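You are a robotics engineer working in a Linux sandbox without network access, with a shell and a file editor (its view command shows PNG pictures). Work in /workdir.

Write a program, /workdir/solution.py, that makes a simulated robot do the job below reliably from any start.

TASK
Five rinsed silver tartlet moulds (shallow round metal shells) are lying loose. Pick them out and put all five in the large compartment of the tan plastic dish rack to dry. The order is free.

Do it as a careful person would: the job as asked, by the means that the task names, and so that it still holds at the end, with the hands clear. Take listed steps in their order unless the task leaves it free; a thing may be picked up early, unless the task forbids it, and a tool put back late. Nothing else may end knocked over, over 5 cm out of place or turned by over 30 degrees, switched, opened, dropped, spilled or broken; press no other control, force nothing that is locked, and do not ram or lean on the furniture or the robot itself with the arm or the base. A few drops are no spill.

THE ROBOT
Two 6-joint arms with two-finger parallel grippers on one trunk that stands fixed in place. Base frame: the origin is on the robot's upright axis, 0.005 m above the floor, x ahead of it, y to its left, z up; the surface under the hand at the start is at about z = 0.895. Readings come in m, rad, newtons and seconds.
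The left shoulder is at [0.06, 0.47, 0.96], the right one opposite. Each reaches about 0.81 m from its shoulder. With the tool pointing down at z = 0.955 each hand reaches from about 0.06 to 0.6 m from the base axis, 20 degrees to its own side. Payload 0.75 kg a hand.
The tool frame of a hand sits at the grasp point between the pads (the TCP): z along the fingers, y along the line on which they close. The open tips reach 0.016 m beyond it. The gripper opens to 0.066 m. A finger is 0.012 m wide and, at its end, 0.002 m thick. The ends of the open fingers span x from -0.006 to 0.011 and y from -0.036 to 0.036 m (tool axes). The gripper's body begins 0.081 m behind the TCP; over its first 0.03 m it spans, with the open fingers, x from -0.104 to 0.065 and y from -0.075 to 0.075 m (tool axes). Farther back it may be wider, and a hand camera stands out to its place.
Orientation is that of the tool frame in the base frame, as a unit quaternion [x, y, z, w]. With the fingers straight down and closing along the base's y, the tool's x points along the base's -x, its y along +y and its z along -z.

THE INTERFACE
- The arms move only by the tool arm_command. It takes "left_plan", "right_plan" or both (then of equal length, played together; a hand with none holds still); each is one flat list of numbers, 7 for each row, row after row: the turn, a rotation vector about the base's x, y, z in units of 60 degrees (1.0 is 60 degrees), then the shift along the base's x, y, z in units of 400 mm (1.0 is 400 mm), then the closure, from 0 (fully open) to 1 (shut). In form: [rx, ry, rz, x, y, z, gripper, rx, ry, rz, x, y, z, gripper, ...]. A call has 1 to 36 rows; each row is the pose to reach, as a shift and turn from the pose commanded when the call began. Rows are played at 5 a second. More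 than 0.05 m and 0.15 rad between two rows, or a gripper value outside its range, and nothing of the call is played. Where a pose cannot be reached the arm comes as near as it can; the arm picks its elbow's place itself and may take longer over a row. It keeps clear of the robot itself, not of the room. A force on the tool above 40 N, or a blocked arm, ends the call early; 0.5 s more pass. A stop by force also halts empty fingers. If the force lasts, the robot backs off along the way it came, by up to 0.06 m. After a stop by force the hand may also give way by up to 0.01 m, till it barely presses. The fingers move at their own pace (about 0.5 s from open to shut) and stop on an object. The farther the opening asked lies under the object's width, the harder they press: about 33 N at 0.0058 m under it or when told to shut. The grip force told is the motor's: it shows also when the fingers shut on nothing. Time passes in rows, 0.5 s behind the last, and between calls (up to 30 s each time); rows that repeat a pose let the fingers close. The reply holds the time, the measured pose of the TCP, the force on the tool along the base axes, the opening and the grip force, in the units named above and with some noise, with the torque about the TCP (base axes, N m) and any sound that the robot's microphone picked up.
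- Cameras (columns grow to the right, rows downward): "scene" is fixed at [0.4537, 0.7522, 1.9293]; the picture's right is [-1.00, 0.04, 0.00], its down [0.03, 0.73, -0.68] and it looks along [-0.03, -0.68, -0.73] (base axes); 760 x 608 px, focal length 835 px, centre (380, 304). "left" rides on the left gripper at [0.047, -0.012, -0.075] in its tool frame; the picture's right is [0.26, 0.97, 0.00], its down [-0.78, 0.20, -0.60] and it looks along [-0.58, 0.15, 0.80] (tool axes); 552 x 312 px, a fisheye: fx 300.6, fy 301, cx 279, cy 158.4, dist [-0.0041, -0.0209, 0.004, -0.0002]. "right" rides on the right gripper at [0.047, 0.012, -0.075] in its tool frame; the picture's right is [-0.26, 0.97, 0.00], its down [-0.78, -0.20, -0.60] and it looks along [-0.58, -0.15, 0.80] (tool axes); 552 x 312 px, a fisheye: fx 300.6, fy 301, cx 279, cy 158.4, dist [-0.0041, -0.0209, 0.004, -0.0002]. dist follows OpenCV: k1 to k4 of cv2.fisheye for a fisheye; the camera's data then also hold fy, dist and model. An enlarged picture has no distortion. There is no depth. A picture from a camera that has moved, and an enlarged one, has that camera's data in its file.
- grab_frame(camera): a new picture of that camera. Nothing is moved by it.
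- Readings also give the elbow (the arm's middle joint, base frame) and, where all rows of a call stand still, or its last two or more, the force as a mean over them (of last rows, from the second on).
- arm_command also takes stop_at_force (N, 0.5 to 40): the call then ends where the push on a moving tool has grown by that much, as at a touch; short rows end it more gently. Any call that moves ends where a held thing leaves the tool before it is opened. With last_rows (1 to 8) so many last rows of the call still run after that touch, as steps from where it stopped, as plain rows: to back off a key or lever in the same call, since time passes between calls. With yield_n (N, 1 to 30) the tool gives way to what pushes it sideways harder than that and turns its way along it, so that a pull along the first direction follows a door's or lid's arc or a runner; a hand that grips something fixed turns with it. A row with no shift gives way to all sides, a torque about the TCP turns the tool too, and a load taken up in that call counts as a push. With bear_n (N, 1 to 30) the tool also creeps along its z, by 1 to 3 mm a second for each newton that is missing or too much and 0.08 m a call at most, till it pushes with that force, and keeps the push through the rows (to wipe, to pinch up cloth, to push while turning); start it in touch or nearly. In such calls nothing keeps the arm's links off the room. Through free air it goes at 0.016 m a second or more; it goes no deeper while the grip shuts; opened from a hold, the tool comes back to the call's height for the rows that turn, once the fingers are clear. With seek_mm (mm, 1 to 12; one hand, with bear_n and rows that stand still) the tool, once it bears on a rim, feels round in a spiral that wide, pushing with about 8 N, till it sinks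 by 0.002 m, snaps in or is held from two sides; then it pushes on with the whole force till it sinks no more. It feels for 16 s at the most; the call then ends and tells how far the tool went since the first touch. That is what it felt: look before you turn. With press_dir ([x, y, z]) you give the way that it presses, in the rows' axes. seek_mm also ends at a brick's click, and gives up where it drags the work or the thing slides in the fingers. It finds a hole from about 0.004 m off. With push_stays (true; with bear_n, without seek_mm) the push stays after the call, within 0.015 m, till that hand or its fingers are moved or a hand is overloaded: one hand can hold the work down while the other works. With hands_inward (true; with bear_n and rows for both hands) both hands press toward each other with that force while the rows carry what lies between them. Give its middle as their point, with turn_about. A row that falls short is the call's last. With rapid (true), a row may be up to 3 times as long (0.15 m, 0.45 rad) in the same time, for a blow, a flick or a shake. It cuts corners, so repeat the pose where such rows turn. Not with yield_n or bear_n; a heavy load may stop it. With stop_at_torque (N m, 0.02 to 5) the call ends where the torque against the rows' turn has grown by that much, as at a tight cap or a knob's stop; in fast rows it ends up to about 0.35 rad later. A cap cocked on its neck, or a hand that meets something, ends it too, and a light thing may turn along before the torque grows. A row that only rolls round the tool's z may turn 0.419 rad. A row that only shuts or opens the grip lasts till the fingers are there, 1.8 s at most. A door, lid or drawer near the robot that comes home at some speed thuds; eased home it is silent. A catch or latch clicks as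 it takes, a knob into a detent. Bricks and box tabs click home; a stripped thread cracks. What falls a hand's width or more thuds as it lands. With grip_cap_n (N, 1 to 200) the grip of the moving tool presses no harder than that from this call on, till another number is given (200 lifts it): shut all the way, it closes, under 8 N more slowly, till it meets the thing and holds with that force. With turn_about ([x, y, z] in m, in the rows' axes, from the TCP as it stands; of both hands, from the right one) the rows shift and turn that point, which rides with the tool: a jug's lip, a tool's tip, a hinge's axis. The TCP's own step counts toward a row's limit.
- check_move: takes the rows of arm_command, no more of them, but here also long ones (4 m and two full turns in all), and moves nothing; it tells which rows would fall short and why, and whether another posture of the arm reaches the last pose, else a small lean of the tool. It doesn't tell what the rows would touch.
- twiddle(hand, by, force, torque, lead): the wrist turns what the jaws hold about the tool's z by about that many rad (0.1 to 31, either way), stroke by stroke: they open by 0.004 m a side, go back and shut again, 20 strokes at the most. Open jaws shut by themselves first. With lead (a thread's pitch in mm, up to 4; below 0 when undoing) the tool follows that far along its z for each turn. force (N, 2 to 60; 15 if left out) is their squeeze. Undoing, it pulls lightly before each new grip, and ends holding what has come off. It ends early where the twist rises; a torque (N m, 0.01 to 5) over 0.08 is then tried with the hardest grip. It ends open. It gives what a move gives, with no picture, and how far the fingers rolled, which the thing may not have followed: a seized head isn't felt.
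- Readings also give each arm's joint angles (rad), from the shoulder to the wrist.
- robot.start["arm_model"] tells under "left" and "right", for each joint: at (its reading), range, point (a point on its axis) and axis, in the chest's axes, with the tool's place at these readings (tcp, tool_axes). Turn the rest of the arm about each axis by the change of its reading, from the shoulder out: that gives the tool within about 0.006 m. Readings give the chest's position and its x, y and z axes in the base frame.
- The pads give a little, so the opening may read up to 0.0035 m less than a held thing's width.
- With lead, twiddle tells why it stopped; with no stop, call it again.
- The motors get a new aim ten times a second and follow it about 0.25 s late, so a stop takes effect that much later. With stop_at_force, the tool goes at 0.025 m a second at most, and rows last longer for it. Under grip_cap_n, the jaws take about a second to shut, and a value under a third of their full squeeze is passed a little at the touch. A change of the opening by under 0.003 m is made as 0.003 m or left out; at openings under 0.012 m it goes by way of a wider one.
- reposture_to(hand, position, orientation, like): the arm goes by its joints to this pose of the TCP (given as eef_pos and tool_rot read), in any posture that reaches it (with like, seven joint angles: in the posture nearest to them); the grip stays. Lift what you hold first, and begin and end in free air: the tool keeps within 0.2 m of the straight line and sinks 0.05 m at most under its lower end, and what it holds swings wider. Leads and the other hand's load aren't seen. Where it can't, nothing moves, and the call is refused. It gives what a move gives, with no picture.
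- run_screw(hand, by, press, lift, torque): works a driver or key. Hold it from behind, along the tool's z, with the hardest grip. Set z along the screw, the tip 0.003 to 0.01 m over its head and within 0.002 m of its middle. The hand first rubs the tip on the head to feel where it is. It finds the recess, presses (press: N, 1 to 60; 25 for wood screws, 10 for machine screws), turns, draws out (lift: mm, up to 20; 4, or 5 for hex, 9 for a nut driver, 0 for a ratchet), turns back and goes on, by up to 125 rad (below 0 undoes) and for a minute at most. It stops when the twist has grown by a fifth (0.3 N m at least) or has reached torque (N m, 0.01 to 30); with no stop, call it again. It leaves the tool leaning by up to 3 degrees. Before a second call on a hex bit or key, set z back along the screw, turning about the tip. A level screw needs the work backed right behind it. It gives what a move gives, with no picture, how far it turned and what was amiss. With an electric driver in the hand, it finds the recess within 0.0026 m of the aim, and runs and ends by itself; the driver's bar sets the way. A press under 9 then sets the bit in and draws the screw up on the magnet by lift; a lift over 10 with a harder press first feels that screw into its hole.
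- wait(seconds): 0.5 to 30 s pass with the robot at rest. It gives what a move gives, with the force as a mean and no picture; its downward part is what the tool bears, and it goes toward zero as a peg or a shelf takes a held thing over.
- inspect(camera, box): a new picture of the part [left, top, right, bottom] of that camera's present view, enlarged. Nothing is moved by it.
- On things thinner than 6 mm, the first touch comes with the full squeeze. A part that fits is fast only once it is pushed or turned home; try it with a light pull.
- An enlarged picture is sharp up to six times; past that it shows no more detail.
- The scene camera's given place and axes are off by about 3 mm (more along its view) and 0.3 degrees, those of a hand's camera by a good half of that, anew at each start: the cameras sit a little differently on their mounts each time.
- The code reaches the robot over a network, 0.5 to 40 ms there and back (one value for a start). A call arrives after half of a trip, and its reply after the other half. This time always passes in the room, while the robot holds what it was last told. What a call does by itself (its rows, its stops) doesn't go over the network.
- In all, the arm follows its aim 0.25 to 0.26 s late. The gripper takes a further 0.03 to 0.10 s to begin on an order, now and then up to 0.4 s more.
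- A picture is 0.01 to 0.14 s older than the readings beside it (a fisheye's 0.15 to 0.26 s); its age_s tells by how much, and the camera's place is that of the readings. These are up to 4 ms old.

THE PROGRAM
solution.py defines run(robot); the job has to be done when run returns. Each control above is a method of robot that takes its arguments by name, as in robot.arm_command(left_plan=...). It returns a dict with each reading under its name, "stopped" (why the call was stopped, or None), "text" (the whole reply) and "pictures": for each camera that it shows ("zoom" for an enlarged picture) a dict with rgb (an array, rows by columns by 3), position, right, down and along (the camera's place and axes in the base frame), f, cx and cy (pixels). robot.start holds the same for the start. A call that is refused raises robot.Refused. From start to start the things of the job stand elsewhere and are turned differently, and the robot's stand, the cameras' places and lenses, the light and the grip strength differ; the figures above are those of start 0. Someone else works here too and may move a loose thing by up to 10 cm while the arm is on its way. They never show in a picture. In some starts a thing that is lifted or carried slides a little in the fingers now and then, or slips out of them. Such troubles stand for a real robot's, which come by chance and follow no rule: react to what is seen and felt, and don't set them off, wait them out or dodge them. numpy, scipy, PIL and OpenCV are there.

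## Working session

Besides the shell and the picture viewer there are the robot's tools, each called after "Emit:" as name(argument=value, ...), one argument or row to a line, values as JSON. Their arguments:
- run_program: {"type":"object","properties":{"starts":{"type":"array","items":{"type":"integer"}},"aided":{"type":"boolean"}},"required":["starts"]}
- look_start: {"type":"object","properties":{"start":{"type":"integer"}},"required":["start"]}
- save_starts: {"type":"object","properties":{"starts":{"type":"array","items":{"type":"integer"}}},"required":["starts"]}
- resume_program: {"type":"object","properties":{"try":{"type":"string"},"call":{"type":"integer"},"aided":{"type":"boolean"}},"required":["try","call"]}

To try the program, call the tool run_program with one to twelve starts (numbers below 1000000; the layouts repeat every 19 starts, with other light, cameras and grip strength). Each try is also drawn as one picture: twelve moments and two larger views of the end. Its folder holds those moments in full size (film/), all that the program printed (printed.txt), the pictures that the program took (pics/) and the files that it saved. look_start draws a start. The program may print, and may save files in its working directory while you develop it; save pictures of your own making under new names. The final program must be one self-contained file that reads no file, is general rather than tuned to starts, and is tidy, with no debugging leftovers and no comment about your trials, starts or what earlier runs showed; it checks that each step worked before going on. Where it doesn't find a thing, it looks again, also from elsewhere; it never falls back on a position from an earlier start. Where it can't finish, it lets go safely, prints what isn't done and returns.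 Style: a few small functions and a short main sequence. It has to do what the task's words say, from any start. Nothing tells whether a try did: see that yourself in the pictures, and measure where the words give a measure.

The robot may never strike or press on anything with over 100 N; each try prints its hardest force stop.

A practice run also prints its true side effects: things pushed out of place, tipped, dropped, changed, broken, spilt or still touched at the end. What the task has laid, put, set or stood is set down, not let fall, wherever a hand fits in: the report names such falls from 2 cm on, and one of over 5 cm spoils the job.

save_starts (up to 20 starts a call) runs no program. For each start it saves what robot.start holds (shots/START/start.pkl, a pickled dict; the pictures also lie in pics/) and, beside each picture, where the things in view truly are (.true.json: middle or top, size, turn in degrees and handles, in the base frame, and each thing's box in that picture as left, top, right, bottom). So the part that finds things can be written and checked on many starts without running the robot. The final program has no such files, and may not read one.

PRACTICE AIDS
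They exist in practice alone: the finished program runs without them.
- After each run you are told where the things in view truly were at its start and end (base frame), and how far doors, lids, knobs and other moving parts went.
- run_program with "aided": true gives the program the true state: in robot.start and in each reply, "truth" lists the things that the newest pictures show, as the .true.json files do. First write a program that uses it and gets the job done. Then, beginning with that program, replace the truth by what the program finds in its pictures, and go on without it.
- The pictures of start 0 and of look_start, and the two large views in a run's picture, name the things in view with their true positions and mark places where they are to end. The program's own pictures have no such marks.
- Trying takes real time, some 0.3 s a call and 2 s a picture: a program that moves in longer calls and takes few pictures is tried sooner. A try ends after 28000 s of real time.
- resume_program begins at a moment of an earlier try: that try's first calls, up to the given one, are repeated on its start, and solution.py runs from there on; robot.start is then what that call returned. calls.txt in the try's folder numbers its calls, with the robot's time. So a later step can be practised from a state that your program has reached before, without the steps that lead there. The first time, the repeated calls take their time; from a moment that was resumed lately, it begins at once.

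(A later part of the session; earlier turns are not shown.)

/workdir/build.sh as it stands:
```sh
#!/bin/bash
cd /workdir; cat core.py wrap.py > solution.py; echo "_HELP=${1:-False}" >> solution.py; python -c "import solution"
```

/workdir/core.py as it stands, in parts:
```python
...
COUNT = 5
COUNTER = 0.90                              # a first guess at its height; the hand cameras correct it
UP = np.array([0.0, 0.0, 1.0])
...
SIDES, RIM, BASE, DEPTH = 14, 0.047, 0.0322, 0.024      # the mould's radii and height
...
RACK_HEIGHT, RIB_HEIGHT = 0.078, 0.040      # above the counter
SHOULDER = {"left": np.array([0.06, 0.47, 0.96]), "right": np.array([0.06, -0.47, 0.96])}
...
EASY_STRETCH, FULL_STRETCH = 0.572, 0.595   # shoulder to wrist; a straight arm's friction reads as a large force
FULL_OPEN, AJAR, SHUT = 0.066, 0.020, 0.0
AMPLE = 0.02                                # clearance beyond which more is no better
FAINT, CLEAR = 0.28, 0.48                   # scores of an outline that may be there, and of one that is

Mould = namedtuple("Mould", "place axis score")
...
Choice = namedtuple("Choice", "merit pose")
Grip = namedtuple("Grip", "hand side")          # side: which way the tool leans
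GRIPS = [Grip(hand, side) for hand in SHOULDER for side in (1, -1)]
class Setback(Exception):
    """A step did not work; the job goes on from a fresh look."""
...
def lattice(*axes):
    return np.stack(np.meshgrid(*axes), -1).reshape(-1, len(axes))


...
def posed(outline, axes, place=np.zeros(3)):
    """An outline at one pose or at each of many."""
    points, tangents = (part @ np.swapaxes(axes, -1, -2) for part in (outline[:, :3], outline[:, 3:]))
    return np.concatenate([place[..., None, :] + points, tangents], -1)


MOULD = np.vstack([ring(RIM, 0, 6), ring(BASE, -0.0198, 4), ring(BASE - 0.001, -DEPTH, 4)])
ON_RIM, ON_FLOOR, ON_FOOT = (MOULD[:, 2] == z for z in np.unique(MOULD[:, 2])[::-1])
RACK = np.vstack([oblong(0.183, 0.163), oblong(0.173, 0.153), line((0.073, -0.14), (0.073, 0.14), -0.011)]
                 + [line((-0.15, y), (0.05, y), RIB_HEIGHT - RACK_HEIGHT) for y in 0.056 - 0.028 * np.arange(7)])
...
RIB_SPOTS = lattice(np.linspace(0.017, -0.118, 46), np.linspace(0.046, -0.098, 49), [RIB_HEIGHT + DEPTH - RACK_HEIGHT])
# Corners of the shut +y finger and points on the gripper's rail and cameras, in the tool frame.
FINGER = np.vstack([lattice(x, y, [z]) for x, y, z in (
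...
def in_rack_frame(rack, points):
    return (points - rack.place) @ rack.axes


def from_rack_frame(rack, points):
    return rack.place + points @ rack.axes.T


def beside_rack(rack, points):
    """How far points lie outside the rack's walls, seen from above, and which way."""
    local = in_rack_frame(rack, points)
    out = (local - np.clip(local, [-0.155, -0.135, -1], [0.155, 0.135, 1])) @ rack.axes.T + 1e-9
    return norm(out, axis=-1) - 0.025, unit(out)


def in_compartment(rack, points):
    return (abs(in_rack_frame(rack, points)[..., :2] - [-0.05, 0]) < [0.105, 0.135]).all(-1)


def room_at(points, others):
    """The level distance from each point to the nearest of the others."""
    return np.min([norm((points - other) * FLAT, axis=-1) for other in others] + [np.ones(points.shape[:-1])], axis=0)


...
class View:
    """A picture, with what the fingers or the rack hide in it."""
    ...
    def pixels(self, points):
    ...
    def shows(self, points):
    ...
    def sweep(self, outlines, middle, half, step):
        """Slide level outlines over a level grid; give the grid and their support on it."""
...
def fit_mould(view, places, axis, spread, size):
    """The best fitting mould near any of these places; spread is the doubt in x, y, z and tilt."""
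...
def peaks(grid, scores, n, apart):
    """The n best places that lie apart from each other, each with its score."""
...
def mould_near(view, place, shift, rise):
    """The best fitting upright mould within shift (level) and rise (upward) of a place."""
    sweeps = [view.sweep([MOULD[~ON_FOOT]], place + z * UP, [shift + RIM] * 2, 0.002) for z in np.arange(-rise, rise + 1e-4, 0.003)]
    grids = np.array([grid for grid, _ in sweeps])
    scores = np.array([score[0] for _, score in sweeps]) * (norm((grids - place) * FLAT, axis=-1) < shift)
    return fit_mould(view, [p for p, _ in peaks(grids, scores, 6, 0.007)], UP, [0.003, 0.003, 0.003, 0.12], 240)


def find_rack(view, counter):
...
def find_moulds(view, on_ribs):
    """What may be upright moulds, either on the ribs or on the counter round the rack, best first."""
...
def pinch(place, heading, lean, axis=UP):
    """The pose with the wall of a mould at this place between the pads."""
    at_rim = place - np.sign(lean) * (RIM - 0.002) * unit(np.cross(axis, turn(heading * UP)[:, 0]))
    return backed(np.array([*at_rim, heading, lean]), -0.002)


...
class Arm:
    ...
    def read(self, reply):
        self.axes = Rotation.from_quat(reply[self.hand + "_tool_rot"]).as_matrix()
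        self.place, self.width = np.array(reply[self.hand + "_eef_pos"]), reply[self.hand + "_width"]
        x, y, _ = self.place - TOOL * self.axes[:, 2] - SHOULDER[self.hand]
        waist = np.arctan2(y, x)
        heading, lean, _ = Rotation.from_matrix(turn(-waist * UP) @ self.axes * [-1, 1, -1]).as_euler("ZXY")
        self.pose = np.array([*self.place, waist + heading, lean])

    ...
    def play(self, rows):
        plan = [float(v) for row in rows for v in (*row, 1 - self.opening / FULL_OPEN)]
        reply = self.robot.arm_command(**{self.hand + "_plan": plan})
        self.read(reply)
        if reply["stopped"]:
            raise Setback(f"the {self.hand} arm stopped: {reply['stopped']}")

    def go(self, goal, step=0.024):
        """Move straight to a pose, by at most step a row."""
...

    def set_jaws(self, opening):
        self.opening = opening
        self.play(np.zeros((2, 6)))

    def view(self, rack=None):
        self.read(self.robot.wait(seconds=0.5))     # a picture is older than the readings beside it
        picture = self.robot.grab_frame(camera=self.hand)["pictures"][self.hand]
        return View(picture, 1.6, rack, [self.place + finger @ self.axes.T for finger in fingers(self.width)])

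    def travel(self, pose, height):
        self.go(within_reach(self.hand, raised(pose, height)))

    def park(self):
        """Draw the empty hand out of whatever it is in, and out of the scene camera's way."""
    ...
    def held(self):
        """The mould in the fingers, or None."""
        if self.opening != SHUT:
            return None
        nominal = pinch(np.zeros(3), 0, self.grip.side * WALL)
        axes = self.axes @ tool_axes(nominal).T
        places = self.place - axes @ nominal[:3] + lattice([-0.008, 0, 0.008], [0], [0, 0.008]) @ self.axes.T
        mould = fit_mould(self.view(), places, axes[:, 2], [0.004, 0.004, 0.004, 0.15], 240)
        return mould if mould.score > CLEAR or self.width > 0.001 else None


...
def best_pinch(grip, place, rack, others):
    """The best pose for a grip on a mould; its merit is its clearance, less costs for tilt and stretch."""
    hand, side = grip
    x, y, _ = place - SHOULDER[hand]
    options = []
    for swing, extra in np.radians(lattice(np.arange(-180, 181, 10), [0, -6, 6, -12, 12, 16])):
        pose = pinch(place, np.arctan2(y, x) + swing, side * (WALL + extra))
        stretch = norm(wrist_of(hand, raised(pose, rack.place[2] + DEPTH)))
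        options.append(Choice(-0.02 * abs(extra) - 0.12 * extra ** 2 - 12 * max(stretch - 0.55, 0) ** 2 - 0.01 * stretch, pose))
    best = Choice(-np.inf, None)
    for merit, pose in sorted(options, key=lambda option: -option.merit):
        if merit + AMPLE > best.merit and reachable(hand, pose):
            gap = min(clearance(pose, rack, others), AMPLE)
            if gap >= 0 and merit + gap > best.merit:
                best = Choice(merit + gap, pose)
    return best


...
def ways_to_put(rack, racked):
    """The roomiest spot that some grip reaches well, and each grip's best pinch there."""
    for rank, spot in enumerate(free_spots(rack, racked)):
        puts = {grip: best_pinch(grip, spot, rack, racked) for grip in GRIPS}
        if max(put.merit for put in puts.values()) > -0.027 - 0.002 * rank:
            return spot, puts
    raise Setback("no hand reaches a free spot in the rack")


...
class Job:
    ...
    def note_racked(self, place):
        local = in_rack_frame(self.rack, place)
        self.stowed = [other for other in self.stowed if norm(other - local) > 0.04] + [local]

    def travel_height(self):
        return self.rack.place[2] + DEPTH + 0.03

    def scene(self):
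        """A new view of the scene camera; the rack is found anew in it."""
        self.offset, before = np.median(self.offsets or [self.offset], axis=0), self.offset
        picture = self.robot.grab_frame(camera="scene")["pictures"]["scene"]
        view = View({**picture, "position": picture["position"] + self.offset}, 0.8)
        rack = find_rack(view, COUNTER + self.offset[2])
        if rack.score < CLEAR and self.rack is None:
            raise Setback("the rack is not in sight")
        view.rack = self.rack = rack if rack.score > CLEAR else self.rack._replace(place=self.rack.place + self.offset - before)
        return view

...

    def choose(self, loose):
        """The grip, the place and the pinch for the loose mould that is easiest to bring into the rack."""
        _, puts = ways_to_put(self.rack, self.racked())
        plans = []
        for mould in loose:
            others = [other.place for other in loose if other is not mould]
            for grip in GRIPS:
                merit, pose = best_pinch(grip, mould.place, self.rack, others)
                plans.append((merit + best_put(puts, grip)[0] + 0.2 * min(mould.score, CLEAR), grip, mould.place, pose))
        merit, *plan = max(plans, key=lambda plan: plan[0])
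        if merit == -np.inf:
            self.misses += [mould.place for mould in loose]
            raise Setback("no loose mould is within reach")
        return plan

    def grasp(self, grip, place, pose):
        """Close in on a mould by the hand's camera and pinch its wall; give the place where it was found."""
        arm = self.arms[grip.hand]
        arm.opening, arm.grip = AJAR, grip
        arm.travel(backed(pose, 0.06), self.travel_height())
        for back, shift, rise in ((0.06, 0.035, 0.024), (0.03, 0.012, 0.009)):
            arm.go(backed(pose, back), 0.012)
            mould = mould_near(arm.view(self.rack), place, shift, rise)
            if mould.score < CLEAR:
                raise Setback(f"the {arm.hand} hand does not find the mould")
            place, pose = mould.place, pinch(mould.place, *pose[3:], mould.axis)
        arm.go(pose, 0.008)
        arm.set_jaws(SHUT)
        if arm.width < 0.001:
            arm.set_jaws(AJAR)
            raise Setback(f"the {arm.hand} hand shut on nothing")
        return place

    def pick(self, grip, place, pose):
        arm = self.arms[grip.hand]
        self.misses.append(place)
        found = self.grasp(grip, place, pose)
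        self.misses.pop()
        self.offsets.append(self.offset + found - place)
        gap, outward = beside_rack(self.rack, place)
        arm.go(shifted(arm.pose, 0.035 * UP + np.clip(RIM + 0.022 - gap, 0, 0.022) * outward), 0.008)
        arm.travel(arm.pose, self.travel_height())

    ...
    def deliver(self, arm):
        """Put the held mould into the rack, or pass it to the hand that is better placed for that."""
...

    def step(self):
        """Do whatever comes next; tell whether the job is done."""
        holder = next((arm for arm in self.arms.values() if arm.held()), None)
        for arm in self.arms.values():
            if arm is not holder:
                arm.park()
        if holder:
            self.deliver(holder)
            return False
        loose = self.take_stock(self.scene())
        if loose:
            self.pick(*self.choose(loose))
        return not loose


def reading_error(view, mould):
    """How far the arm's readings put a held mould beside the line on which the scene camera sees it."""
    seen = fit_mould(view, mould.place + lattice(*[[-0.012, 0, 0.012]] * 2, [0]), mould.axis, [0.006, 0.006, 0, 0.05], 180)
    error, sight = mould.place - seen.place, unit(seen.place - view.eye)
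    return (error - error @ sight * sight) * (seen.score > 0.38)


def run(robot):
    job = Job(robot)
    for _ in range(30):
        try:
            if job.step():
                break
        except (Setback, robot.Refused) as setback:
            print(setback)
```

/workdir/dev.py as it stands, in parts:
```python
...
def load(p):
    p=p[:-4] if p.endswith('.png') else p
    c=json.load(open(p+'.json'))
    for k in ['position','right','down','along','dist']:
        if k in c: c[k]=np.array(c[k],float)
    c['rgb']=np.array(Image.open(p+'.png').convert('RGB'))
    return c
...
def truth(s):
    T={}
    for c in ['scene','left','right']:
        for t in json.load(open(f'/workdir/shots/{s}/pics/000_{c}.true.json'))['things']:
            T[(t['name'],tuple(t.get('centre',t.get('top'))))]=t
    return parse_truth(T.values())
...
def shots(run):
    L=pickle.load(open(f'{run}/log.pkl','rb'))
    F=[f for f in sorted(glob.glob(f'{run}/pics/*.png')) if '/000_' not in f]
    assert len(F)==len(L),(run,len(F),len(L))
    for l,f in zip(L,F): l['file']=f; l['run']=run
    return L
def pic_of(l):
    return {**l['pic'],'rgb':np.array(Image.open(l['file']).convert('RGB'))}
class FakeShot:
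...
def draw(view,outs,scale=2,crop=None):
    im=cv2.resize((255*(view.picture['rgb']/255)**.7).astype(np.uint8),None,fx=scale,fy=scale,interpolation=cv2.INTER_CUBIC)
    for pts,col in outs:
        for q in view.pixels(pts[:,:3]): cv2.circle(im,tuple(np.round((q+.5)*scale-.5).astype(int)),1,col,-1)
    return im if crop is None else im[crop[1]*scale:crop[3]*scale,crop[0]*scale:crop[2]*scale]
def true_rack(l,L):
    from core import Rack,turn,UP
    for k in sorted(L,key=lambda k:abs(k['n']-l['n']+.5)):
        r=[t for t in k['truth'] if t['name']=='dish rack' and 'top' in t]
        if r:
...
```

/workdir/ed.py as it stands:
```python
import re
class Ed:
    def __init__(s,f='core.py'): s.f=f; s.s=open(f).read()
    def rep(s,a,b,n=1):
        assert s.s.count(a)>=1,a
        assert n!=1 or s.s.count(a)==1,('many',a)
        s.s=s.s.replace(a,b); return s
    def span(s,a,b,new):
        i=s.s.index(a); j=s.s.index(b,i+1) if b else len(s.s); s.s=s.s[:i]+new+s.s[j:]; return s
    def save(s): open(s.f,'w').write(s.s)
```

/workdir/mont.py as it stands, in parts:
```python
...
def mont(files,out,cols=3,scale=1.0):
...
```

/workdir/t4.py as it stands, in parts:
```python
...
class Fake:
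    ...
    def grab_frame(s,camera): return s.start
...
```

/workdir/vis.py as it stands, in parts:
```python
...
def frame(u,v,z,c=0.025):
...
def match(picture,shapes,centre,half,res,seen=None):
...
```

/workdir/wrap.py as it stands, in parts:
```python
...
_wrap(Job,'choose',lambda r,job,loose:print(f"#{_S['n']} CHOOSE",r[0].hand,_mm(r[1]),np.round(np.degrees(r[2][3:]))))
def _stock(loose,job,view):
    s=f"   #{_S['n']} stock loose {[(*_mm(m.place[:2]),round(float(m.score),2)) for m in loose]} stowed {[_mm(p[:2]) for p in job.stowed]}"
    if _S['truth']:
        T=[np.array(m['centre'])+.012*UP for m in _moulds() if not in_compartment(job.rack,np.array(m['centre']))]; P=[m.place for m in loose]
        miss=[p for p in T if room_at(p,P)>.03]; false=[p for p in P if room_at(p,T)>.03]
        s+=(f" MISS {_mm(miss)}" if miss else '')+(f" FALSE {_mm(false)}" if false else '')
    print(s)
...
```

View /workdir/runs/011_start6/film.png

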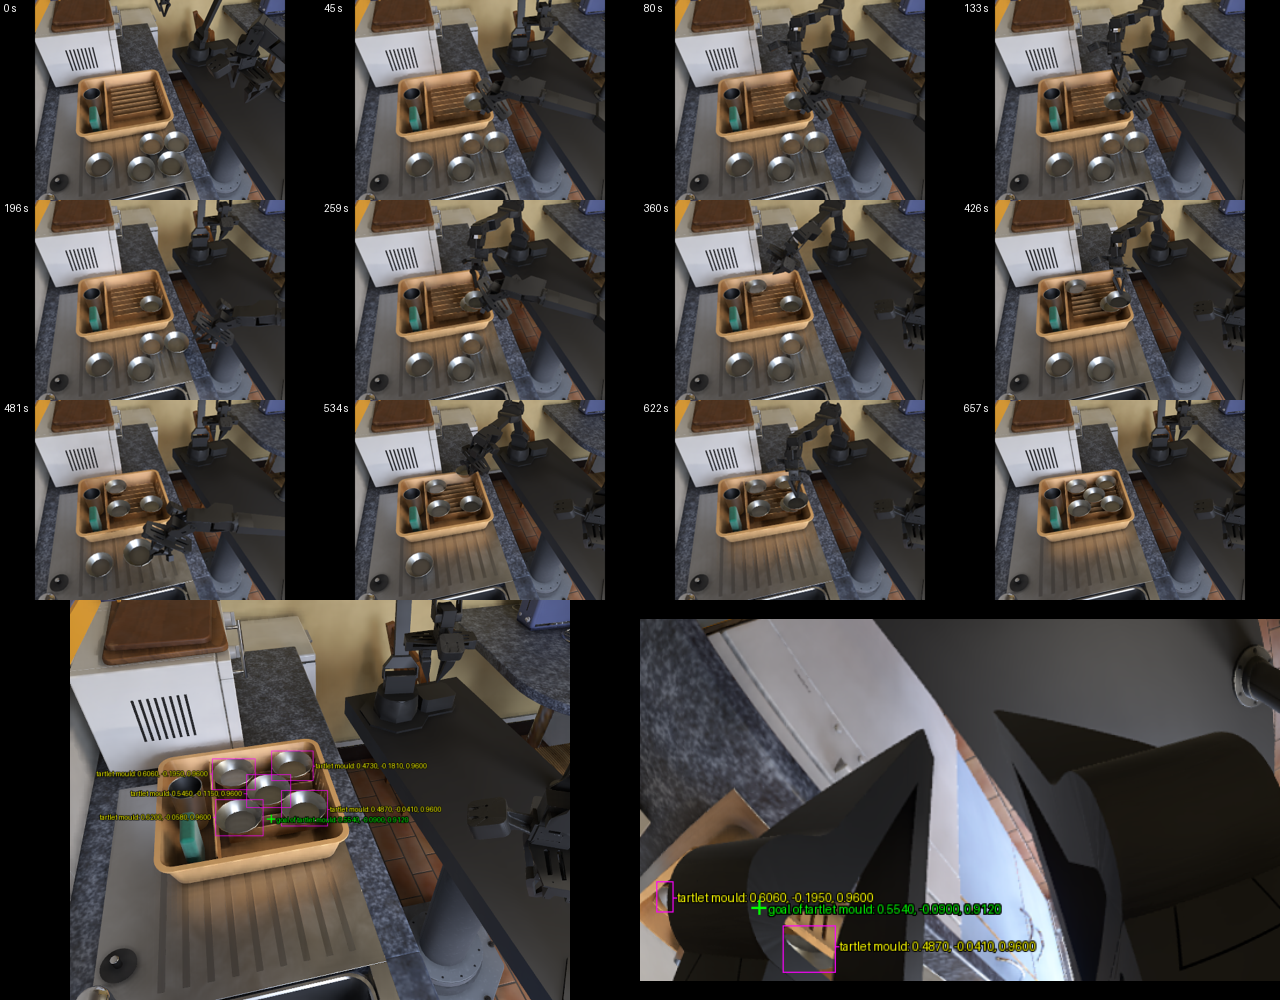

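```bash
cd /workdir && cat > t6.py <<'EOF'
from dev import *; import core; from core import *; from mont import mont
import time,sys
L=shots('runs/'+sys.argv[1]); ims=[]
for l in L:
    if l['n'] not in map(int,sys.argv[2:]): continue
    arm=Arm(FakeShot(l),l['cam']); v=arm.view()
    T=min((t for t in l['truth'] if t['name']=='tartlet mould'),key=lambda t:norm(t['centre']-arm.place-arm.axes@[0,np.sign(arm.pose[4])*.04,.06]))
    t=np.array(T['centre'])+.012*UP; arm.opening=0; arm.grip=Grip(arm.hand,np.sign(arm.pose[4]))
    m=arm.held() if 'held' in l['by'] else mould_near(v,t,.03,.018)
    print(l['n'],np.round(core.LAST[1:],2),np.round((m.place-t)*1000))
    u=int(np.clip(v.pixels(m.place)[0]-125,0,302))
    ims.append(draw(v,[(posed(MOULD,core.LAST[0],m.place),(255,0,0))],2,(u,0,u+250,190)))
mont(ims,'pics/v.png',3)
EOF
cat >> dev.py <<'EOF'
FakeShot.wait=lambda s,seconds:s.start
EOF
python t6.py 011_start6 28 31 44 60 84 90
```

```text
28 [ 0.59  0.41  0.65  0.68 24.65] [ -1.   1. -11.]
31 [ 0.66  0.32  0.69  0.48 26.34] [-0. -3. -6.]
44 [ 0.67  0.45  0.4   0.57 20.61] [-4. -1. -3.]
60 [ 0.67  0.36  0.42  0.54 18.25] [ 0.  1. -6.]
84 [ 0.62  0.51  0.33  0.52 18.03] [  0.   7. -11.]
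90 [ 0.57  0.51  0.32  0.52 16.19] [ -5.   8. -12.]
```

View /workdir/pics/v.png

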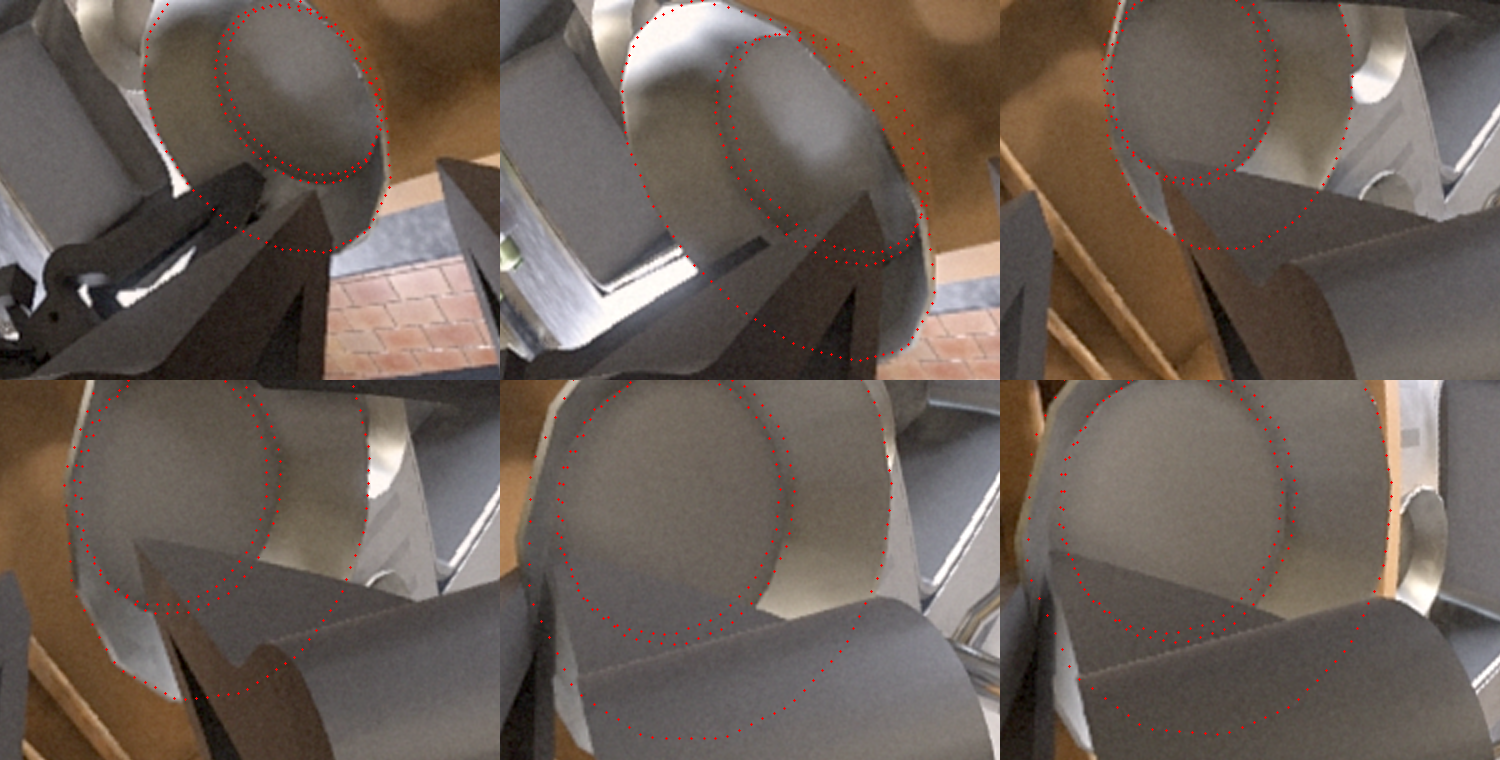

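```bash
cd /workdir && cat > ev.py <<'EOF'
import os; os.environ['OMP_NUM_THREADS']='1'; os.environ['OPENBLAS_NUM_THREADS']='1'
from dev import *; import core; from core import *
import sys,time
from multiprocessing import Pool
cv2.setNumThreads(1)
def one(l):
    arm=Arm(FakeShot(l),l['cam']); v=arm.view(); rng=np.random.default_rng(l['n']); side=np.sign(arm.pose[4])
    M=[t for t in l['truth'] if t['name']=='tartlet mould']
    T=min(M,key=lambda t:norm(t['centre']-arm.place-arm.axes@[0,side*.04,.06]))
    t=np.array(T['centre'])+.012*UP
    if norm(t-arm.place-arm.axes@[0,side*.04,.06])>.055: return None
    r=dict(run=l['run'],n=l['n'],cam=l['cam'],side=side,put='put' in l['by'],fits=[],false=[])
    for k in range(2):
        m=mould_near(v,t+rng.uniform(-1,1,3)*[.012,.012,.008],.035,.024)
        r['fits'].append((pinch(m.place,*arm.pose[3:],m.axis)[:3]-pinch(t,*arm.pose[3:])[:3],m.place-t,m.score,core.LAST[1:]))
    for k in range(30):
        p=arm.place+arm.axes@[rng.uniform(-.02,.04),rng.uniform(-.09,.09),rng.uniform(.05,.09)]
        if room_at(p,[np.array(t['centre']) for t in M])>.085:
            m=mould_near(v,p,.035,.024); r['false'].append((m.score,core.LAST[1:])); break
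    return r
if __name__=='__main__':
    L=[l for pat in sys.argv[2:] for run in sorted(glob.glob('runs/'+pat)) for l in shots(run)[:70] if l['cam']!='scene' and 'held' not in l['by']]
    L=[l for l in L if '007' not in l['run'] or l['n']<85]
    t=time.time(); R=[r for r in Pool(2).map(one,L) if r]; pickle.dump(R,open(sys.argv[1],'wb')); print(len(R),round(time.time()-t))
EOF
cat > ev2.py <<'EOF'
from dev import *; from numpy.linalg import norm; import sys
np.set_printoptions(precision=2)
for f in sys.argv[1:]:
    R=pickle.load(open(f,'rb')); q=[50,75,90,95,100]
    print(f,'seed diff',np.percentile([norm(r['fits'][0][0]-r['fits'][1][0])*1000 for r in R],q).round(1),
      'look diff',np.percentile([norm(a['fits'][k][0]-b['fits'][k][0])*1000 for a,b in zip(R,R[1:]) if 0<b['n']-a['n']<4 for k in (0,1)],q).round(1))
    T=np.array([(f[2],*f[3]) for r in R for f in r['fits']]); F=np.array([(f[0],*f[1]) for r in R for f in r['false']])
    for k,n in enumerate(('score','rim','floor','srim','sfloor','total')): print(' ',n,np.percentile(T[:,k],[0,2,10,50]),np.percentile(F[:,k],[50,90,98,100]))
    print([(r['run'][5:],r['n'],int(norm(r['fits'][0][0]-r['fits'][1][0])*1000)) for r in R if norm(r['fits'][0][0]-r['fits'][1][0])>.008])
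EOF
python ev.py a.pkl '007_start[13479]' 011_start6 && python ev2.py a.pkl
```

```text
86 191
a.pkl seed diff [0.  0.2 0.4 1.7 9.5] look diff [ 2.7  4.6  7.8 11.9 13.9]
  score [0.36 0.46 0.52 0.66] [0.31 0.4  0.46 0.58]
  rim [0.52 0.56 0.59 0.69] [0.33 0.44 0.46 0.58]
  floor [0.26 0.36 0.42 0.58] [0.26 0.37 0.45 0.48]
  srim [0.38 0.38 0.43 0.65] [0.44 0.62 0.69 0.75]
  sfloor [0.43 0.45 0.52 0.61] [0.64 0.82 1.   1.  ]
  total [16.27 18.29 22.4  36.36] [ 3.87  8.69 12.24 13.73]
[('007_start9', 76, 9)]
```

```bash
cd /workdir && python - <<'EOF'
from ed import Ed
e=Ed(); e.rep('floor + 0.1','floor + 0.25').save()
EOF
cp core.py /tmp/core0.py
try(){ cp /tmp/core0.py core.py; python - "$2" "$3" <<'EOF'
import sys
from ed import Ed
Ed().rep(sys.argv[1],sys.argv[2]).save()
EOF
python ev.py $1.pkl '007_start[13479]' 011_start6 >/dev/null; python ev2.py $1.pkl | sed -n '1,2p;7,8p'; cp /tmp/core0.py core.py; }
try prior "(support - 0.25 * shown).sum(-1)" "(support - 0.25 * shown).sum(-1) - 4 * (norm(v[:, 3:5], axis=1) / spread[3]) ** 2"
try crest 'edge_field(picture["rgb"], blur, 3)' 'edge_field(picture["rgb"], blur, 5)'
```

```text
prior.pkl seed diff [0.  0.1 0.4 1.1 5.8] look diff [ 2.8  4.4  6.9  8.2 10.1]
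  score [0.51 0.55 0.59 0.69] [0.31 0.4  0.47 0.51]
  total [15.68 17.7  22.53 35.13] [ 2.12  6.07  8.57 10.8 ]
[]
crest.pkl seed diff [0.  0.1 0.5 0.8 2.9] look diff [ 2.5  5.4  9.3 10.5 11.9]
  score [0.46 0.5  0.55 0.65] [0.3  0.39 0.43 0.53]
  total [12.83 14.57 19.06 31.42] [ 1.39  5.61  8.77 10.13]
[]
```

```bash
cd /workdir && python - <<'EOF'
from dev import *; from numpy.linalg import norm
R=pickle.load(open('a.pkl','rb'));P=pickle.load(open('prior.pkl','rb'))
f=lambda v:str(np.round(v*1000).astype(int).tolist()).replace(' ','')
for a,b,c,d in zip(R,R[1:],P,P[1:]):
    if 0<b['n']-a['n']<4 and norm(a['fits'][0][0]-b['fits'][0][0])>.005: print(a['run'][5:],a['n'],a['cam'],a['side'],f(a['fits'][0][0]),f(b['fits'][0][0]),'|',f(c['fits'][0][0]),f(d['fits'][0][0]))
EOF
```

```text
007_start3 66 right 1.0 [-8,8,6] [-6,7,1] | [-9,8,7] [-6,7,2]
007_start4 6 left 1.0 [-1,6,6] [1,3,1] | [-1,6,6] [1,3,1]
007_start9 24 left -1.0 [-12,2,-3] [-7,9,-12] | [-11,2,-3] [-7,8,-10]
011_start6 28 right -1.0 [-1,1,-12] [-3,12,-21] | [-1,1,-12] [0,-4,-5]
011_start6 73 right 1.0 [3,1,-10] [-2,0,-1] | [2,1,-8] [-1,0,-2]
011_start6 169 right -1.0 [-2,-1,-11] [-1,-5,-5] | [-2,-1,-11] [-1,-4,-6]
```

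```bash
cd /workdir && python - <<'EOF'
from ed import Ed
Ed().rep("(support - 0.25 * shown).sum(-1)","(support - 0.25 * shown).sum(-1) - 4 * (norm(v[:, 3:5], axis=1) / spread[3]) ** 2").save()
EOF
cat > t11.py <<'EOF'
from dev import *; import core; from core import *; from mont import mont
ims=[];o=''
prof=[]
for s in range(19):
    M,rack=truth(s); st=pickle.load(open(f'shots/{s}/start.pkl','rb')); v=View(st['pictures']['scene'],.8)
    v.rack=r=find_rack(v,rack[2]-RACK_HEIGHT)
    E=[m.place-min(M,key=lambda t:norm(t-m.place)) for m in find_moulds(v,False) if room_at(m.place,M)<.03]
    e=r.place-rack[:3]-np.median(E,0)
    o+=f"{s}{'+' if v.eye[1]>r.place[1] else '-'} n{len(E)} {np.round(e[:2]*1000).astype(int)} {np.degrees(np.arctan2(r.axes[1,0],r.axes[0,0])-rack[3]):.1f} | "
    if s in(6,9):
        c=v.pixels(r.place).astype(int); ims.append(draw(v,[(posed(RACK[::3],r.axes,r.place),(255,0,0))],2,(c[0]-170,c[1]-130,c[0]+170,c[1]+130)))
print(o); mont(ims,'pics/v.png',2)
EOF
python t11.py
```

```text
0+ n5 [ 2 -3] -0.0 | 1- n4 [-1  5] 0.4 | 2+ n5 [0 0] -0.9 | 3- n5 [1 2] 0.3 | 4- n5 [ 1 -3] -0.4 | 5+ n5 [1 1] 0.3 | 6+ n5 [ 3 -2] 0.7 | 7- n5 [-1  2] 0.3 | 8+ n5 [-1 -3] 0.0 | 9- n5 [1 2] -0.4 | 10+ n5 [-1  2] -0.2 | 11+ n5 [ 0 -2] 0.3 | 12+ n5 [ 0 -5] 0.2 | 13- n5 [1 3] -0.6 | 14+ n5 [0 0] 0.0 | 15+ n5 [ 0 -2] -0.5 | 16+ n5 [ 1 -1] -0.3 | 17+ n5 [-1  0] -0.1 | 18+ n5 [0 0] -0.4 | 
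```

View /workdir/pics/v.png

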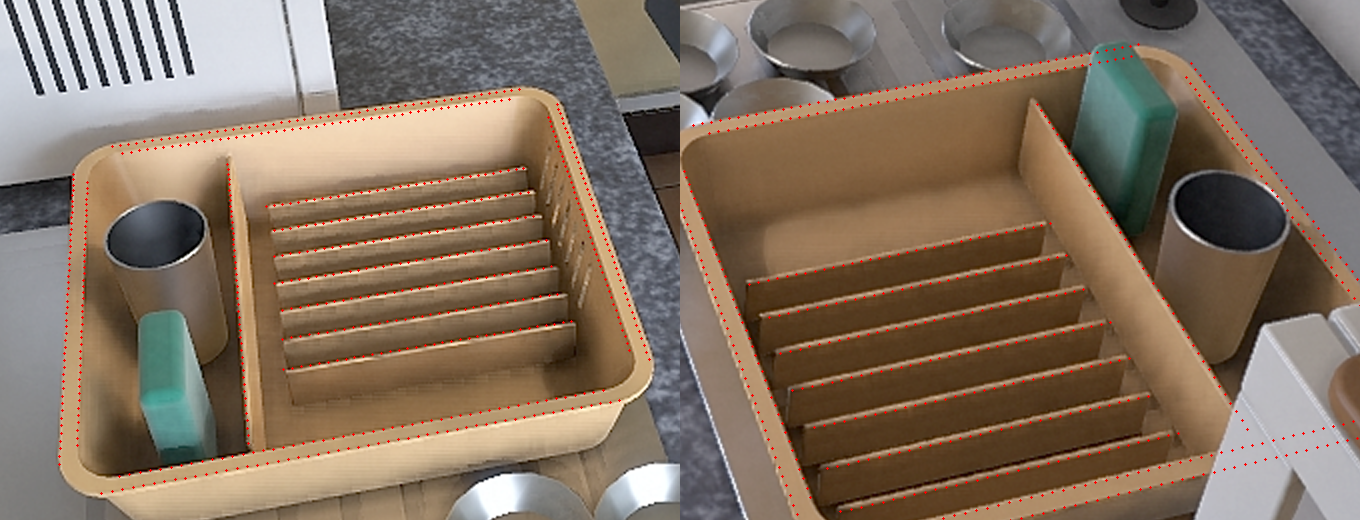

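```bash
cd /workdir && cat > t12.py <<'EOF'
import os; os.environ['OMP_NUM_THREADS']='1'; os.environ['OPENBLAS_NUM_THREADS']='1'
from dev import *; import core; from core import *
import sys
from multiprocessing import Pool
cv2.setNumThreads(1)
def one(run):
    L=shots(run); E=[]
    for l in L:
        if l['cam']!='scene': continue
        t=true_rack(l,L); r=find_rack(View(pic_of(l),.8),t.place[2]-RACK_HEIGHT+np.random.uniform(-.008,.008)*0)
        E.append([*(r.place-t.place)[:2]*1000,r.score])
    E=np.array(E); d=norm(E[:,:2]-np.median(E[:,:2],0),axis=1)
    return f"{run[5:]} n{len(E)} dev {np.sort(d)[-4:].round()} minscore {E[:,2].min():.2f}"
if __name__=='__main__': print(' | '.join(Pool(2).map(one,[r for p in sys.argv[1:] for r in sorted(glob.glob('runs/'+p))])))
EOF
python t12.py '007_start[13479]' 011_start6
python - <<'EOF'
from ed import Ed
Ed().rep("np.array([0.003, 0.003, 0.02]), 30)","np.array([0.008, 0.016, 0.02]), 120)").save()
EOF
python t12.py '007_start[13479]' 011_start6; python t11.py
```

```text
007_start1 n20 dev [2. 2. 2. 2.] minscore 0.46 | 007_start3 n17 dev [0. 0. 3. 3.] minscore 0.60 | 007_start4 n22 dev [1. 1. 1. 2.] minscore 0.47 | 007_start7 n11 dev [0. 0. 0. 0.] minscore 0.52 | 007_start9 n18 dev [0. 0. 0. 0.] minscore 0.63 | 011_start6 n27 dev [1. 1. 1. 2.] minscore 0.59
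007_start1 n20 dev [2. 2. 2. 3.] minscore 0.46 | 007_start3 n17 dev [0. 0. 0. 0.] minscore 0.60 | 007_start4 n22 dev [2. 3. 3. 4.] minscore 0.47 | 007_start7 n11 dev [0. 0. 0. 0.] minscore 0.52 | 007_start9 n18 dev [0. 0. 0. 0.] minscore 0.63 | 011_start6 n27 dev [1. 1. 1. 2.] minscore 0.59
0+ n5 [ 2 -3] -0.0 | 1- n4 [-1  5] 0.4 | 2+ n5 [0 0] -0.9 | 3- n5 [1 2] 0.3 | 4- n5 [ 1 -3] -0.4 | 5+ n5 [1 1] 0.3 | 6+ n5 [ 2 -2] 0.7 | 7- n5 [-1  2] 0.3 | 8+ n5 [-1 -3] 0.0 | 9- n5 [1 2] -0.4 | 10+ n5 [-1  2] -0.2 | 11+ n5 [ 0 -2] 0.3 | 12+ n5 [ 0 -5] 0.2 | 13- n5 [1 3] -0.6 | 14+ n5 [0 0] 0.0 | 15+ n5 [ 0 -2] -0.5 | 16+ n5 [ 1 -1] -0.3 | 17+ n5 [-1  0] -0.1 | 18+ n5 [0 0] -0.4 | 
```

```bash
cd /workdir && python - <<'EOF'
from ed import Ed
t=Ed('t12.py')
t.rep("r=find_rack(View(pic_of(l),.8),t.place[2]-RACK_HEIGHT+np.random.uniform(-.008,.008)*0)","o=np.random.uniform(-.008,.008,3); p=pic_of(l); p['position']=p['position']+o; r=find_rack(View(p,.8),COUNTER+o[2])").rep("(r.place-t.place)","(r.place-o-t.place)").save()
EOF
python t12.py '007_start[13479]' 011_start6
sed -i 's/np.array(\[0.008, 0.016, 0.02\]), 120)/np.array([0.003, 0.003, 0.02]), 30)/' core.py; python t12.py '007_start[13479]' 011_start6;  sed -i 's/np.array(\[0.003, 0.003, 0.02\]), 30)/np.array([0.008, 0.016, 0.02]), 120)/' core.py
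```

```text
007_start1 n20 dev [1. 1. 1. 1.] minscore 0.49 | 007_start3 n17 dev [5. 5. 5. 5.] minscore 0.59 | 007_start4 n22 dev [3. 3. 3. 3.] minscore 0.48 | 007_start7 n11 dev [0. 0. 0. 1.] minscore 0.53 | 007_start9 n18 dev [0. 0. 0. 0.] minscore 0.62 | 011_start6 n27 dev [1. 1. 1. 8.] minscore 0.56
007_start1 n20 dev [1. 1. 1. 1.] minscore 0.49 | 007_start3 n17 dev [5. 5. 5. 5.] minscore 0.59 | 007_start4 n22 dev [3. 3. 3. 3.] minscore 0.47 | 007_start7 n11 dev [0. 0. 2. 3.] minscore 0.53 | 007_start9 n18 dev [0. 0. 0. 0.] minscore 0.62 | 011_start6 n27 dev [8. 8. 8. 8.] minscore 0.56
```

```bash
cd /workdir && cat > t8.py <<'EOF'
import os; os.environ['OMP_NUM_THREADS']='1'; os.environ['OPENBLAS_NUM_THREADS']='1'
from dev import *; import core; from core import *
import sys
from multiprocessing import Pool
cv2.setNumThreads(1)
def one(a):
    name,p,M=a; o=np.random.uniform(-.004,.004,3); view=View({**p,'position':p['position']+o},.8); view.rack=find_rack(view,COUNTER+o[2])
    grid,scores=view.sweep([MOULD[~ON_FOOT]],from_rack_frame(view.rack,np.array([0,.1,DEPTH-RACK_HEIGHT])),(.38,.45),.002)
    scores*=beside_rack(view.rack,grid)[0]>.03; R=[]
    M=[m for m in M if beside_rack(view.rack,m)[0]>0 and .9<m[2]<.945]
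    for k,(q,sw) in enumerate(peaks(grid,scores,30,.06)):
        m=fit_mould(view,[q],UP,[.002,.002,0,.05],40)
        R.append((name,k,room_at(m.place,M)<.035,sw,*core.LAST[1:],*in_rack_frame(view.rack,q)[:2]))
    if sum(r[2] for r in R)!=len(M): print('LOST',name)
    return R
if __name__=='__main__':
    A=[(str(s),pickle.load(open(f'shots/{s}/start.pkl','rb'))['pictures']['scene'],truth(s)[0]) for s in sorted(map(int,os.listdir('shots')))]
    for run in sorted(glob.glob('runs/007_start[13479]')):
        A+=[(f"{run[5:]}#{l['n']}",pic_of(l),[np.array(t['centre'])+.012*UP for t in l['truth'] if t['name']=='tartlet mould']) for l in shots(run) if l['cam']=='scene' and 'put' not in l['by']][:4]
    pickle.dump(sum(Pool(2).map(one,A),[]),open('sc.pkl','wb'))
EOF
echo
```

```text
(no output)
```

Emit:
save_starts(
  starts=[20,39,58,77,28,47,66,85,22,41,23,42,26,45,32,51,25,44,33,37],
)

```text
shots/20: start.pkl, pics/000_scene.true.json, pics/000_right.true.json, pics/000_left.true.json
shots/39: start.pkl, pics/000_scene.true.json, pics/000_right.true.json, pics/000_left.true.json
shots/58: start.pkl, pics/000_scene.true.json, pics/000_right.true.json, pics/000_left.true.json
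shots/77: start.pkl, pics/000_scene.true.json, pics/000_right.true.json, pics/000_left.true.json
shots/28: start.pkl, pics/000_scene.true.json, pics/000_right.true.json, pics/000_left.true.json
shots/47: start.pkl, pics/000_scene.true.json, pics/000_right.true.json, pics/000_left.true.json
shots/66: start.pkl, pics/000_scene.true.json, pics/000_right.true.json, pics/000_left.true.json
shots/85: start.pkl, pics/000_scene.true.json, pics/000_right.true.json, pics/000_left.true.json
shots/22: start.pkl, pics/000_scene.true.json, pics/000_right.true.json, pics/000_left.true.json
shots/41: start.pkl, pics/000_scene.true.json, pics/000_right.true.json, pics/000_left.true.json
shots/23: start.pkl, pics/000_scene.true.json, pics/000_right.true.json, pics/000_left.true.json
shots/42: start.pkl, pics/000_scene.true.json, pics/000_right.true.json, pics/000_left.true.json
shots/26: start.pkl, pics/000_scene.true.json, pics/000_right.true.json, pics/000_left.true.json
shots/45: start.pkl, pics/000_scene.true.json, pics/000_right.true.json, pics/000_left.true.json
shots/32: start.pkl, pics/000_scene.true.json, pics/000_right.true.json, pics/000_left.true.json
shots/51: start.pkl, pics/000_scene.true.json, pics/000_right.true.json, pics/000_left.true.json
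shots/25: start.pkl, pics/000_scene.true.json, pics/000_right.true.json, pics/000_left.true.json
shots/44: start.pkl, pics/000_scene.true.json, pics/000_right.true.json, pics/000_left.true.json
shots/33: start.pkl, pics/000_scene.true.json, pics/000_right.true.json, pics/000_left.true.json
shots/37: start.pkl, pics/000_scene.true.json, pics/000_right.true.json, pics/000_left.true.json
```

```bash
cd /workdir && python t8.py && cat > t8b.py <<'EOF'
from dev import *
R=pickle.load(open('sc.pkl','rb'))
f=lambda r:f"{r[0]} k{r[1]} sw{r[3]:.2f} r{r[4]:.2f} f{r[5]:.2f} s{r[6]:.2f},{r[7]:.2f} T{r[8]:.0f} @{r[9]*100:.0f},{r[10]*100:.0f}".replace('0.','.')
print('TRUE'); print(*[f(r) for r in sorted([r for r in R if r[2]],key=lambda r:r[3])[:14]],sep='\n')
print('low rim',*[f(r) for r in sorted([r for r in R if r[2]],key=lambda r:r[4])[:4]],sep='\n')
F=[r for r in R if not r[2] and r[4]>.33 and (r[7]<.25 or r[5]>.08)]
print('FALSE',len(F),len({r[0] for r in R})); print(*[f(r) for r in sorted([r for r in F if -.15<r[10]<.42 and r[9]<.3],key=lambda r:-r[8])[:12]],sep='\n')
EOF
python t8b.py
```

```text
TRUE
26 k6 sw.34 r.37 f.46 s.64,.30 T10 @-8,20
1 k6 sw.35 r.53 f.00 s.42,.00 T10 @-8,21
007_start1#3 k5 sw.36 r.54 f.00 s.42,.00 T10 @-8,21
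23 k8 sw.37 r.22 f.33 s1.00,.73 T0 @-12,35
007_start1#23 k4 sw.38 r.55 f.00 s.43,.00 T11 @-8,21
9 k5 sw.39 r.56 f.00 s.40,.00 T10 @-8,20
007_start9#3 k5 sw.39 r.57 f.00 s.40,.00 T11 @-8,20
32 k5 sw.39 r.57 f.17 s.43,.07 T12 @-8,21
007_start9#21 k4 sw.39 r.57 f.00 s.40,.00 T10 @-8,20
007_start3#23 k3 sw.40 r.54 f.43 s.48,.25 T14 @-7,20
007_start1#63 k3 sw.40 r.69 f.00 s.43,.00 T16 @-7,21
007_start1#43 k4 sw.41 r.67 f.00 s.42,.00 T15 @-8,21
51 k5 sw.41 r.49 f.56 s.56,.25 T15 @-8,20
007_start3#3 k4 sw.41 r.56 f.40 s.46,.25 T14 @-8,21
low rim
23 k8 sw.37 r.22 f.33 s1.00,.73 T0 @-12,35
007_start7#3 k2 sw.58 r.35 f.57 s.74,.55 T16 @-17,22
26 k6 sw.34 r.37 f.46 s.64,.30 T10 @-8,20
44 k4 sw.68 r.38 f.58 s1.00,1.00 T29 @-18,22
FALSE 92 59
007_start9#53 k10 sw.28 r.38 f.29 s.65,.50 T7 @-5,24
007_start9#21 k20 sw.25 r.45 f.00 s.20,.00 T6 @21,-11
007_start9#3 k25 sw.24 r.47 f.00 s.20,.00 T6 @21,-11
007_start9#53 k21 sw.24 r.47 f.00 s.21,.00 T6 @21,-11
007_start9#33 k25 sw.23 r.46 f.00 s.20,.00 T5 @21,-11
9 k26 sw.23 r.45 f.00 s.20,.00 T5 @21,-11
6 k26 sw.24 r.49 f.00 s.25,.00 T5 @29,37
47 k21 sw.25 r.33 f.00 s.54,.00 T4 @21,3
007_start9#33 k14 sw.28 r.35 f.27 s.63,.50 T4 @-5,24
```

```bash
cd /workdir && cat > e7.py <<'EOF'
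from ed import Ed
e=Ed()
e.rep('# Corners of the shut','''# Places on the drainboard and on the ribs that the hand cameras search, in the rack's frame.
LOOKOUTS = np.vstack([lattice([-0.17, -0.07, 0.03, 0.13], [0.23, 0.31], [DEPTH - RACK_HEIGHT]),
                      lattice([-0.10, 0], [0.04, -0.07], RIB_SPOTS[:1, 2])])
# Corners of the shut''')
e.rep('''FULL_OPEN, AJAR, SHUT = 0.066, 0.020, 0.0
''','''FULL_OPEN, AJAR, SHUT = 0.066, 0.020, 0.0
EMPTY = 0.0006                              # jaws that shut farther than this hold nothing
''')
e.rep('self.width > 0.001','self.width > EMPTY').rep('arm.width < 0.001','arm.width < EMPTY')
e.rep('''    def set_jaws''','''    def land(self, goal):
        """Move slowly down to a pose, and ease off if the hand comes to rest on something above it."""
        self.go(goal, 0.008)
        if self.place[2] > goal[2] + 0.003:
            self.play([[0, 0, 0, 0, 0, (self.place[2] - goal[2]) / 0.4]])

    def set_jaws''')
e.rep('arm.go(pose, 0.008)','arm.land(pose)',0)
e.rep('''    options = []
''','''    poor_view = side != np.sign(SHOULDER[hand][1])      # the camera sits to one side of the fingers
    options = []
''')
e.span('        options.append(Choice(','    best = Choice','''        cost = 0.02 * abs(extra) + 0.12 * extra ** 2 + 0.01 * stretch + 12 * max(stretch - 0.55, 0) ** 2
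        options.append(Choice(-cost - 0.004 * poor_view, pose))
''')
e.rep('> -0.027 - 0.002','> -0.03 - 0.002')
e.span('    def scene(self)','    def choose','''    def clear_view(self, but=None):
        for arm in self.arms.values():
            if arm is not but:
                arm.park()

    def calibrate(self, seen, found):
        self.offsets.append(self.offset + found - seen)
        change = np.median(self.offsets, axis=0) - self.offset
        self.offset, self.rack = self.offset + change, self.rack._replace(place=self.rack.place + change)

    def scene(self):
        """A new view of the scene camera; the rack is followed in it."""
        picture = self.robot.grab_frame(camera="scene")["pictures"]["scene"]
        view = View({**picture, "position": picture["position"] + self.offset}, 0.8)
        rack = find_rack(view, COUNTER + self.offset[2])
        if self.rack and norm(rack.place - self.rack.place) < 0.012:
            rack = rack._replace(place=(rack.place + 2 * self.rack.place) / 3)
        view.rack = self.rack = rack if rack.score > CLEAR else self.rack
        if self.rack is None:
            raise Setback("the rack is not in sight")
        return view

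    def take_stock(self):
        """Note the moulds that show in the compartment, and give those that may lie loose."""
        view = self.scene()
        for mould in find_moulds(view, on_ribs=True):
            if mould.score > CLEAR:
                self.note_racked(mould.place)
        loose = []
        for place, axis, score in find_moulds(view, on_ribs=False):
            score -= 0.12 * sum(norm(place - miss) < 0.025 for miss in self.misses)
            likely = len(self.stowed) < COUNT and room_at(in_rack_frame(self.rack, place), LOOKOUTS) < 0.09
            if score > (FAINT if likely else 0.6):
                loose.append(Mould(place, axis, score))
        return loose

    def search(self):
        """Look for missing moulds with the hand cameras; give the first loose one that shows."""
        for place in from_rack_frame(self.rack, LOOKOUTS):
            above = np.array([*place[:2], self.travel_height()])
            pinches = {grip: best_pinch(grip, above, self.rack, []) for grip in GRIPS}
            grip = max(pinches, key=lambda grip: pinches[grip].merit)
            if pinches[grip].pose is None or len(self.stowed) >= COUNT:
                continue
            arm = self.arms[grip.hand]
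            self.clear_view(but=arm)
            arm.opening = FULL_OPEN
            arm.travel(pinches[grip].pose, above[2] + 0.03)
            mould = mould_near(arm.view(self.rack), place, 0.08, 0.024)
            if mould.score > CLEAR and in_compartment(self.rack, mould.place):
                self.note_racked(mould.place)
            elif mould.score > CLEAR:
                self.clear_view()
                return [mould]
        return []

''')
e.rep('''        self.offsets.append(self.offset + found - place)
        gap, outward = beside_rack(self.rack, place)
''','''        gap, outward = beside_rack(self.rack, place)
        self.calibrate(place, found)
''')
e.span('    def step(self)','def reading_error','''    def holder(self):
        return next((arm for arm in self.arms.values() if arm.held()), None)

    def step(self):
        """Do whatever comes next; tell whether there was anything to do."""
        holder = self.holder()
        self.clear_view(but=holder)
        if holder:
            self.deliver(holder)
            return True
        loose = self.take_stock()
        if not loose and len(self.stowed) < COUNT:
            loose = self.search()
        if loose:
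            self.pick(*self.choose(loose))
        return bool(loose)


''')
e.rep('if job.step():','if not job.step():').rep('range(30)','range(40)')
e.s+='    job.clear_view()\n'
e.save()
w=Ed('wrap.py'); w.rep("def _stock(loose,job,view)","def _stock(loose,job)").save()
EOF
python e7.py && python t4.py | grep -E "^(0|1|6|9|15|10) " && ./build.sh; cat > summ.py <<'EOF'
import sys,glob,re,numpy as np
for d in sorted(glob.glob(f'runs/{sys.argv[1]}_*'),key=lambda d:int(d.split('start')[1])):
    T=open(d+'/log.txt').read().split('\n')
    sc=[float(x) for l in T if ' near ' in l for x in re.findall(r'sc (\S+)',l)]
    hz=[eval(x)[2] for l in T for x in re.findall(r'tool (\[.*?\])',l)]
    ge=[eval(x)[2] for l in T for x in re.findall(r'go err (\[.*?\])',l)]
    print('==',d[5:],'picks',sum('CHOOSE' in l for l in T),'pass',sum('PASS' in l for l in T),'puts',sum('PUT' in l for l in T),'minsc',sorted(sc)[:2],'heldz',min(hz,default=0),max(hz,default=0),'goz',ge,T[-2])
    for i,l in enumerate(T[:-2]):
        if not l.startswith((' ','#')): print('  ',T[i-1].strip()[:110],'->',l[:150])
        elif 'MISS' in l or 'FALSE' in l: print('  ',l.split()[0],l[re.search('MISS|FALSE',l).start():][:100])
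        elif re.match(r"\s+#\d+ \[",l): print(l[:220])
    print('  ',[l for l in T if 'stock' in l][-1].strip()[:150])
EOF
```

```text
0  r-37>r-31 l31>r-25!561 l31>r-31/19 l31>r-25/18 l37>r-31/7 98 [] 3
1  l31>r-31 l31>r-25 l31>r-31 l31>r-25/19 l31>r-31/11 98 [] 
6  l31>r-43 l31>r-19/3!564 l31>r-31/13 l31>r-31/2 l47!573>r-31/11 93 [] 
9  l31>r-37 l31>r-19/4!574 l31>r-25/18 l31>r-31/4 l31>r-31/9 96 [] 
10  r-31>r-31 l31>r-25/13 l31>r-25/15 l31>r-31/19 l47>r-31/9 98 [] 
15  r-31>r-37 l31>r-31/7!564 l31>r-25/18 l31>r-31/13 l47!564>r-31/7 98 [] 
```

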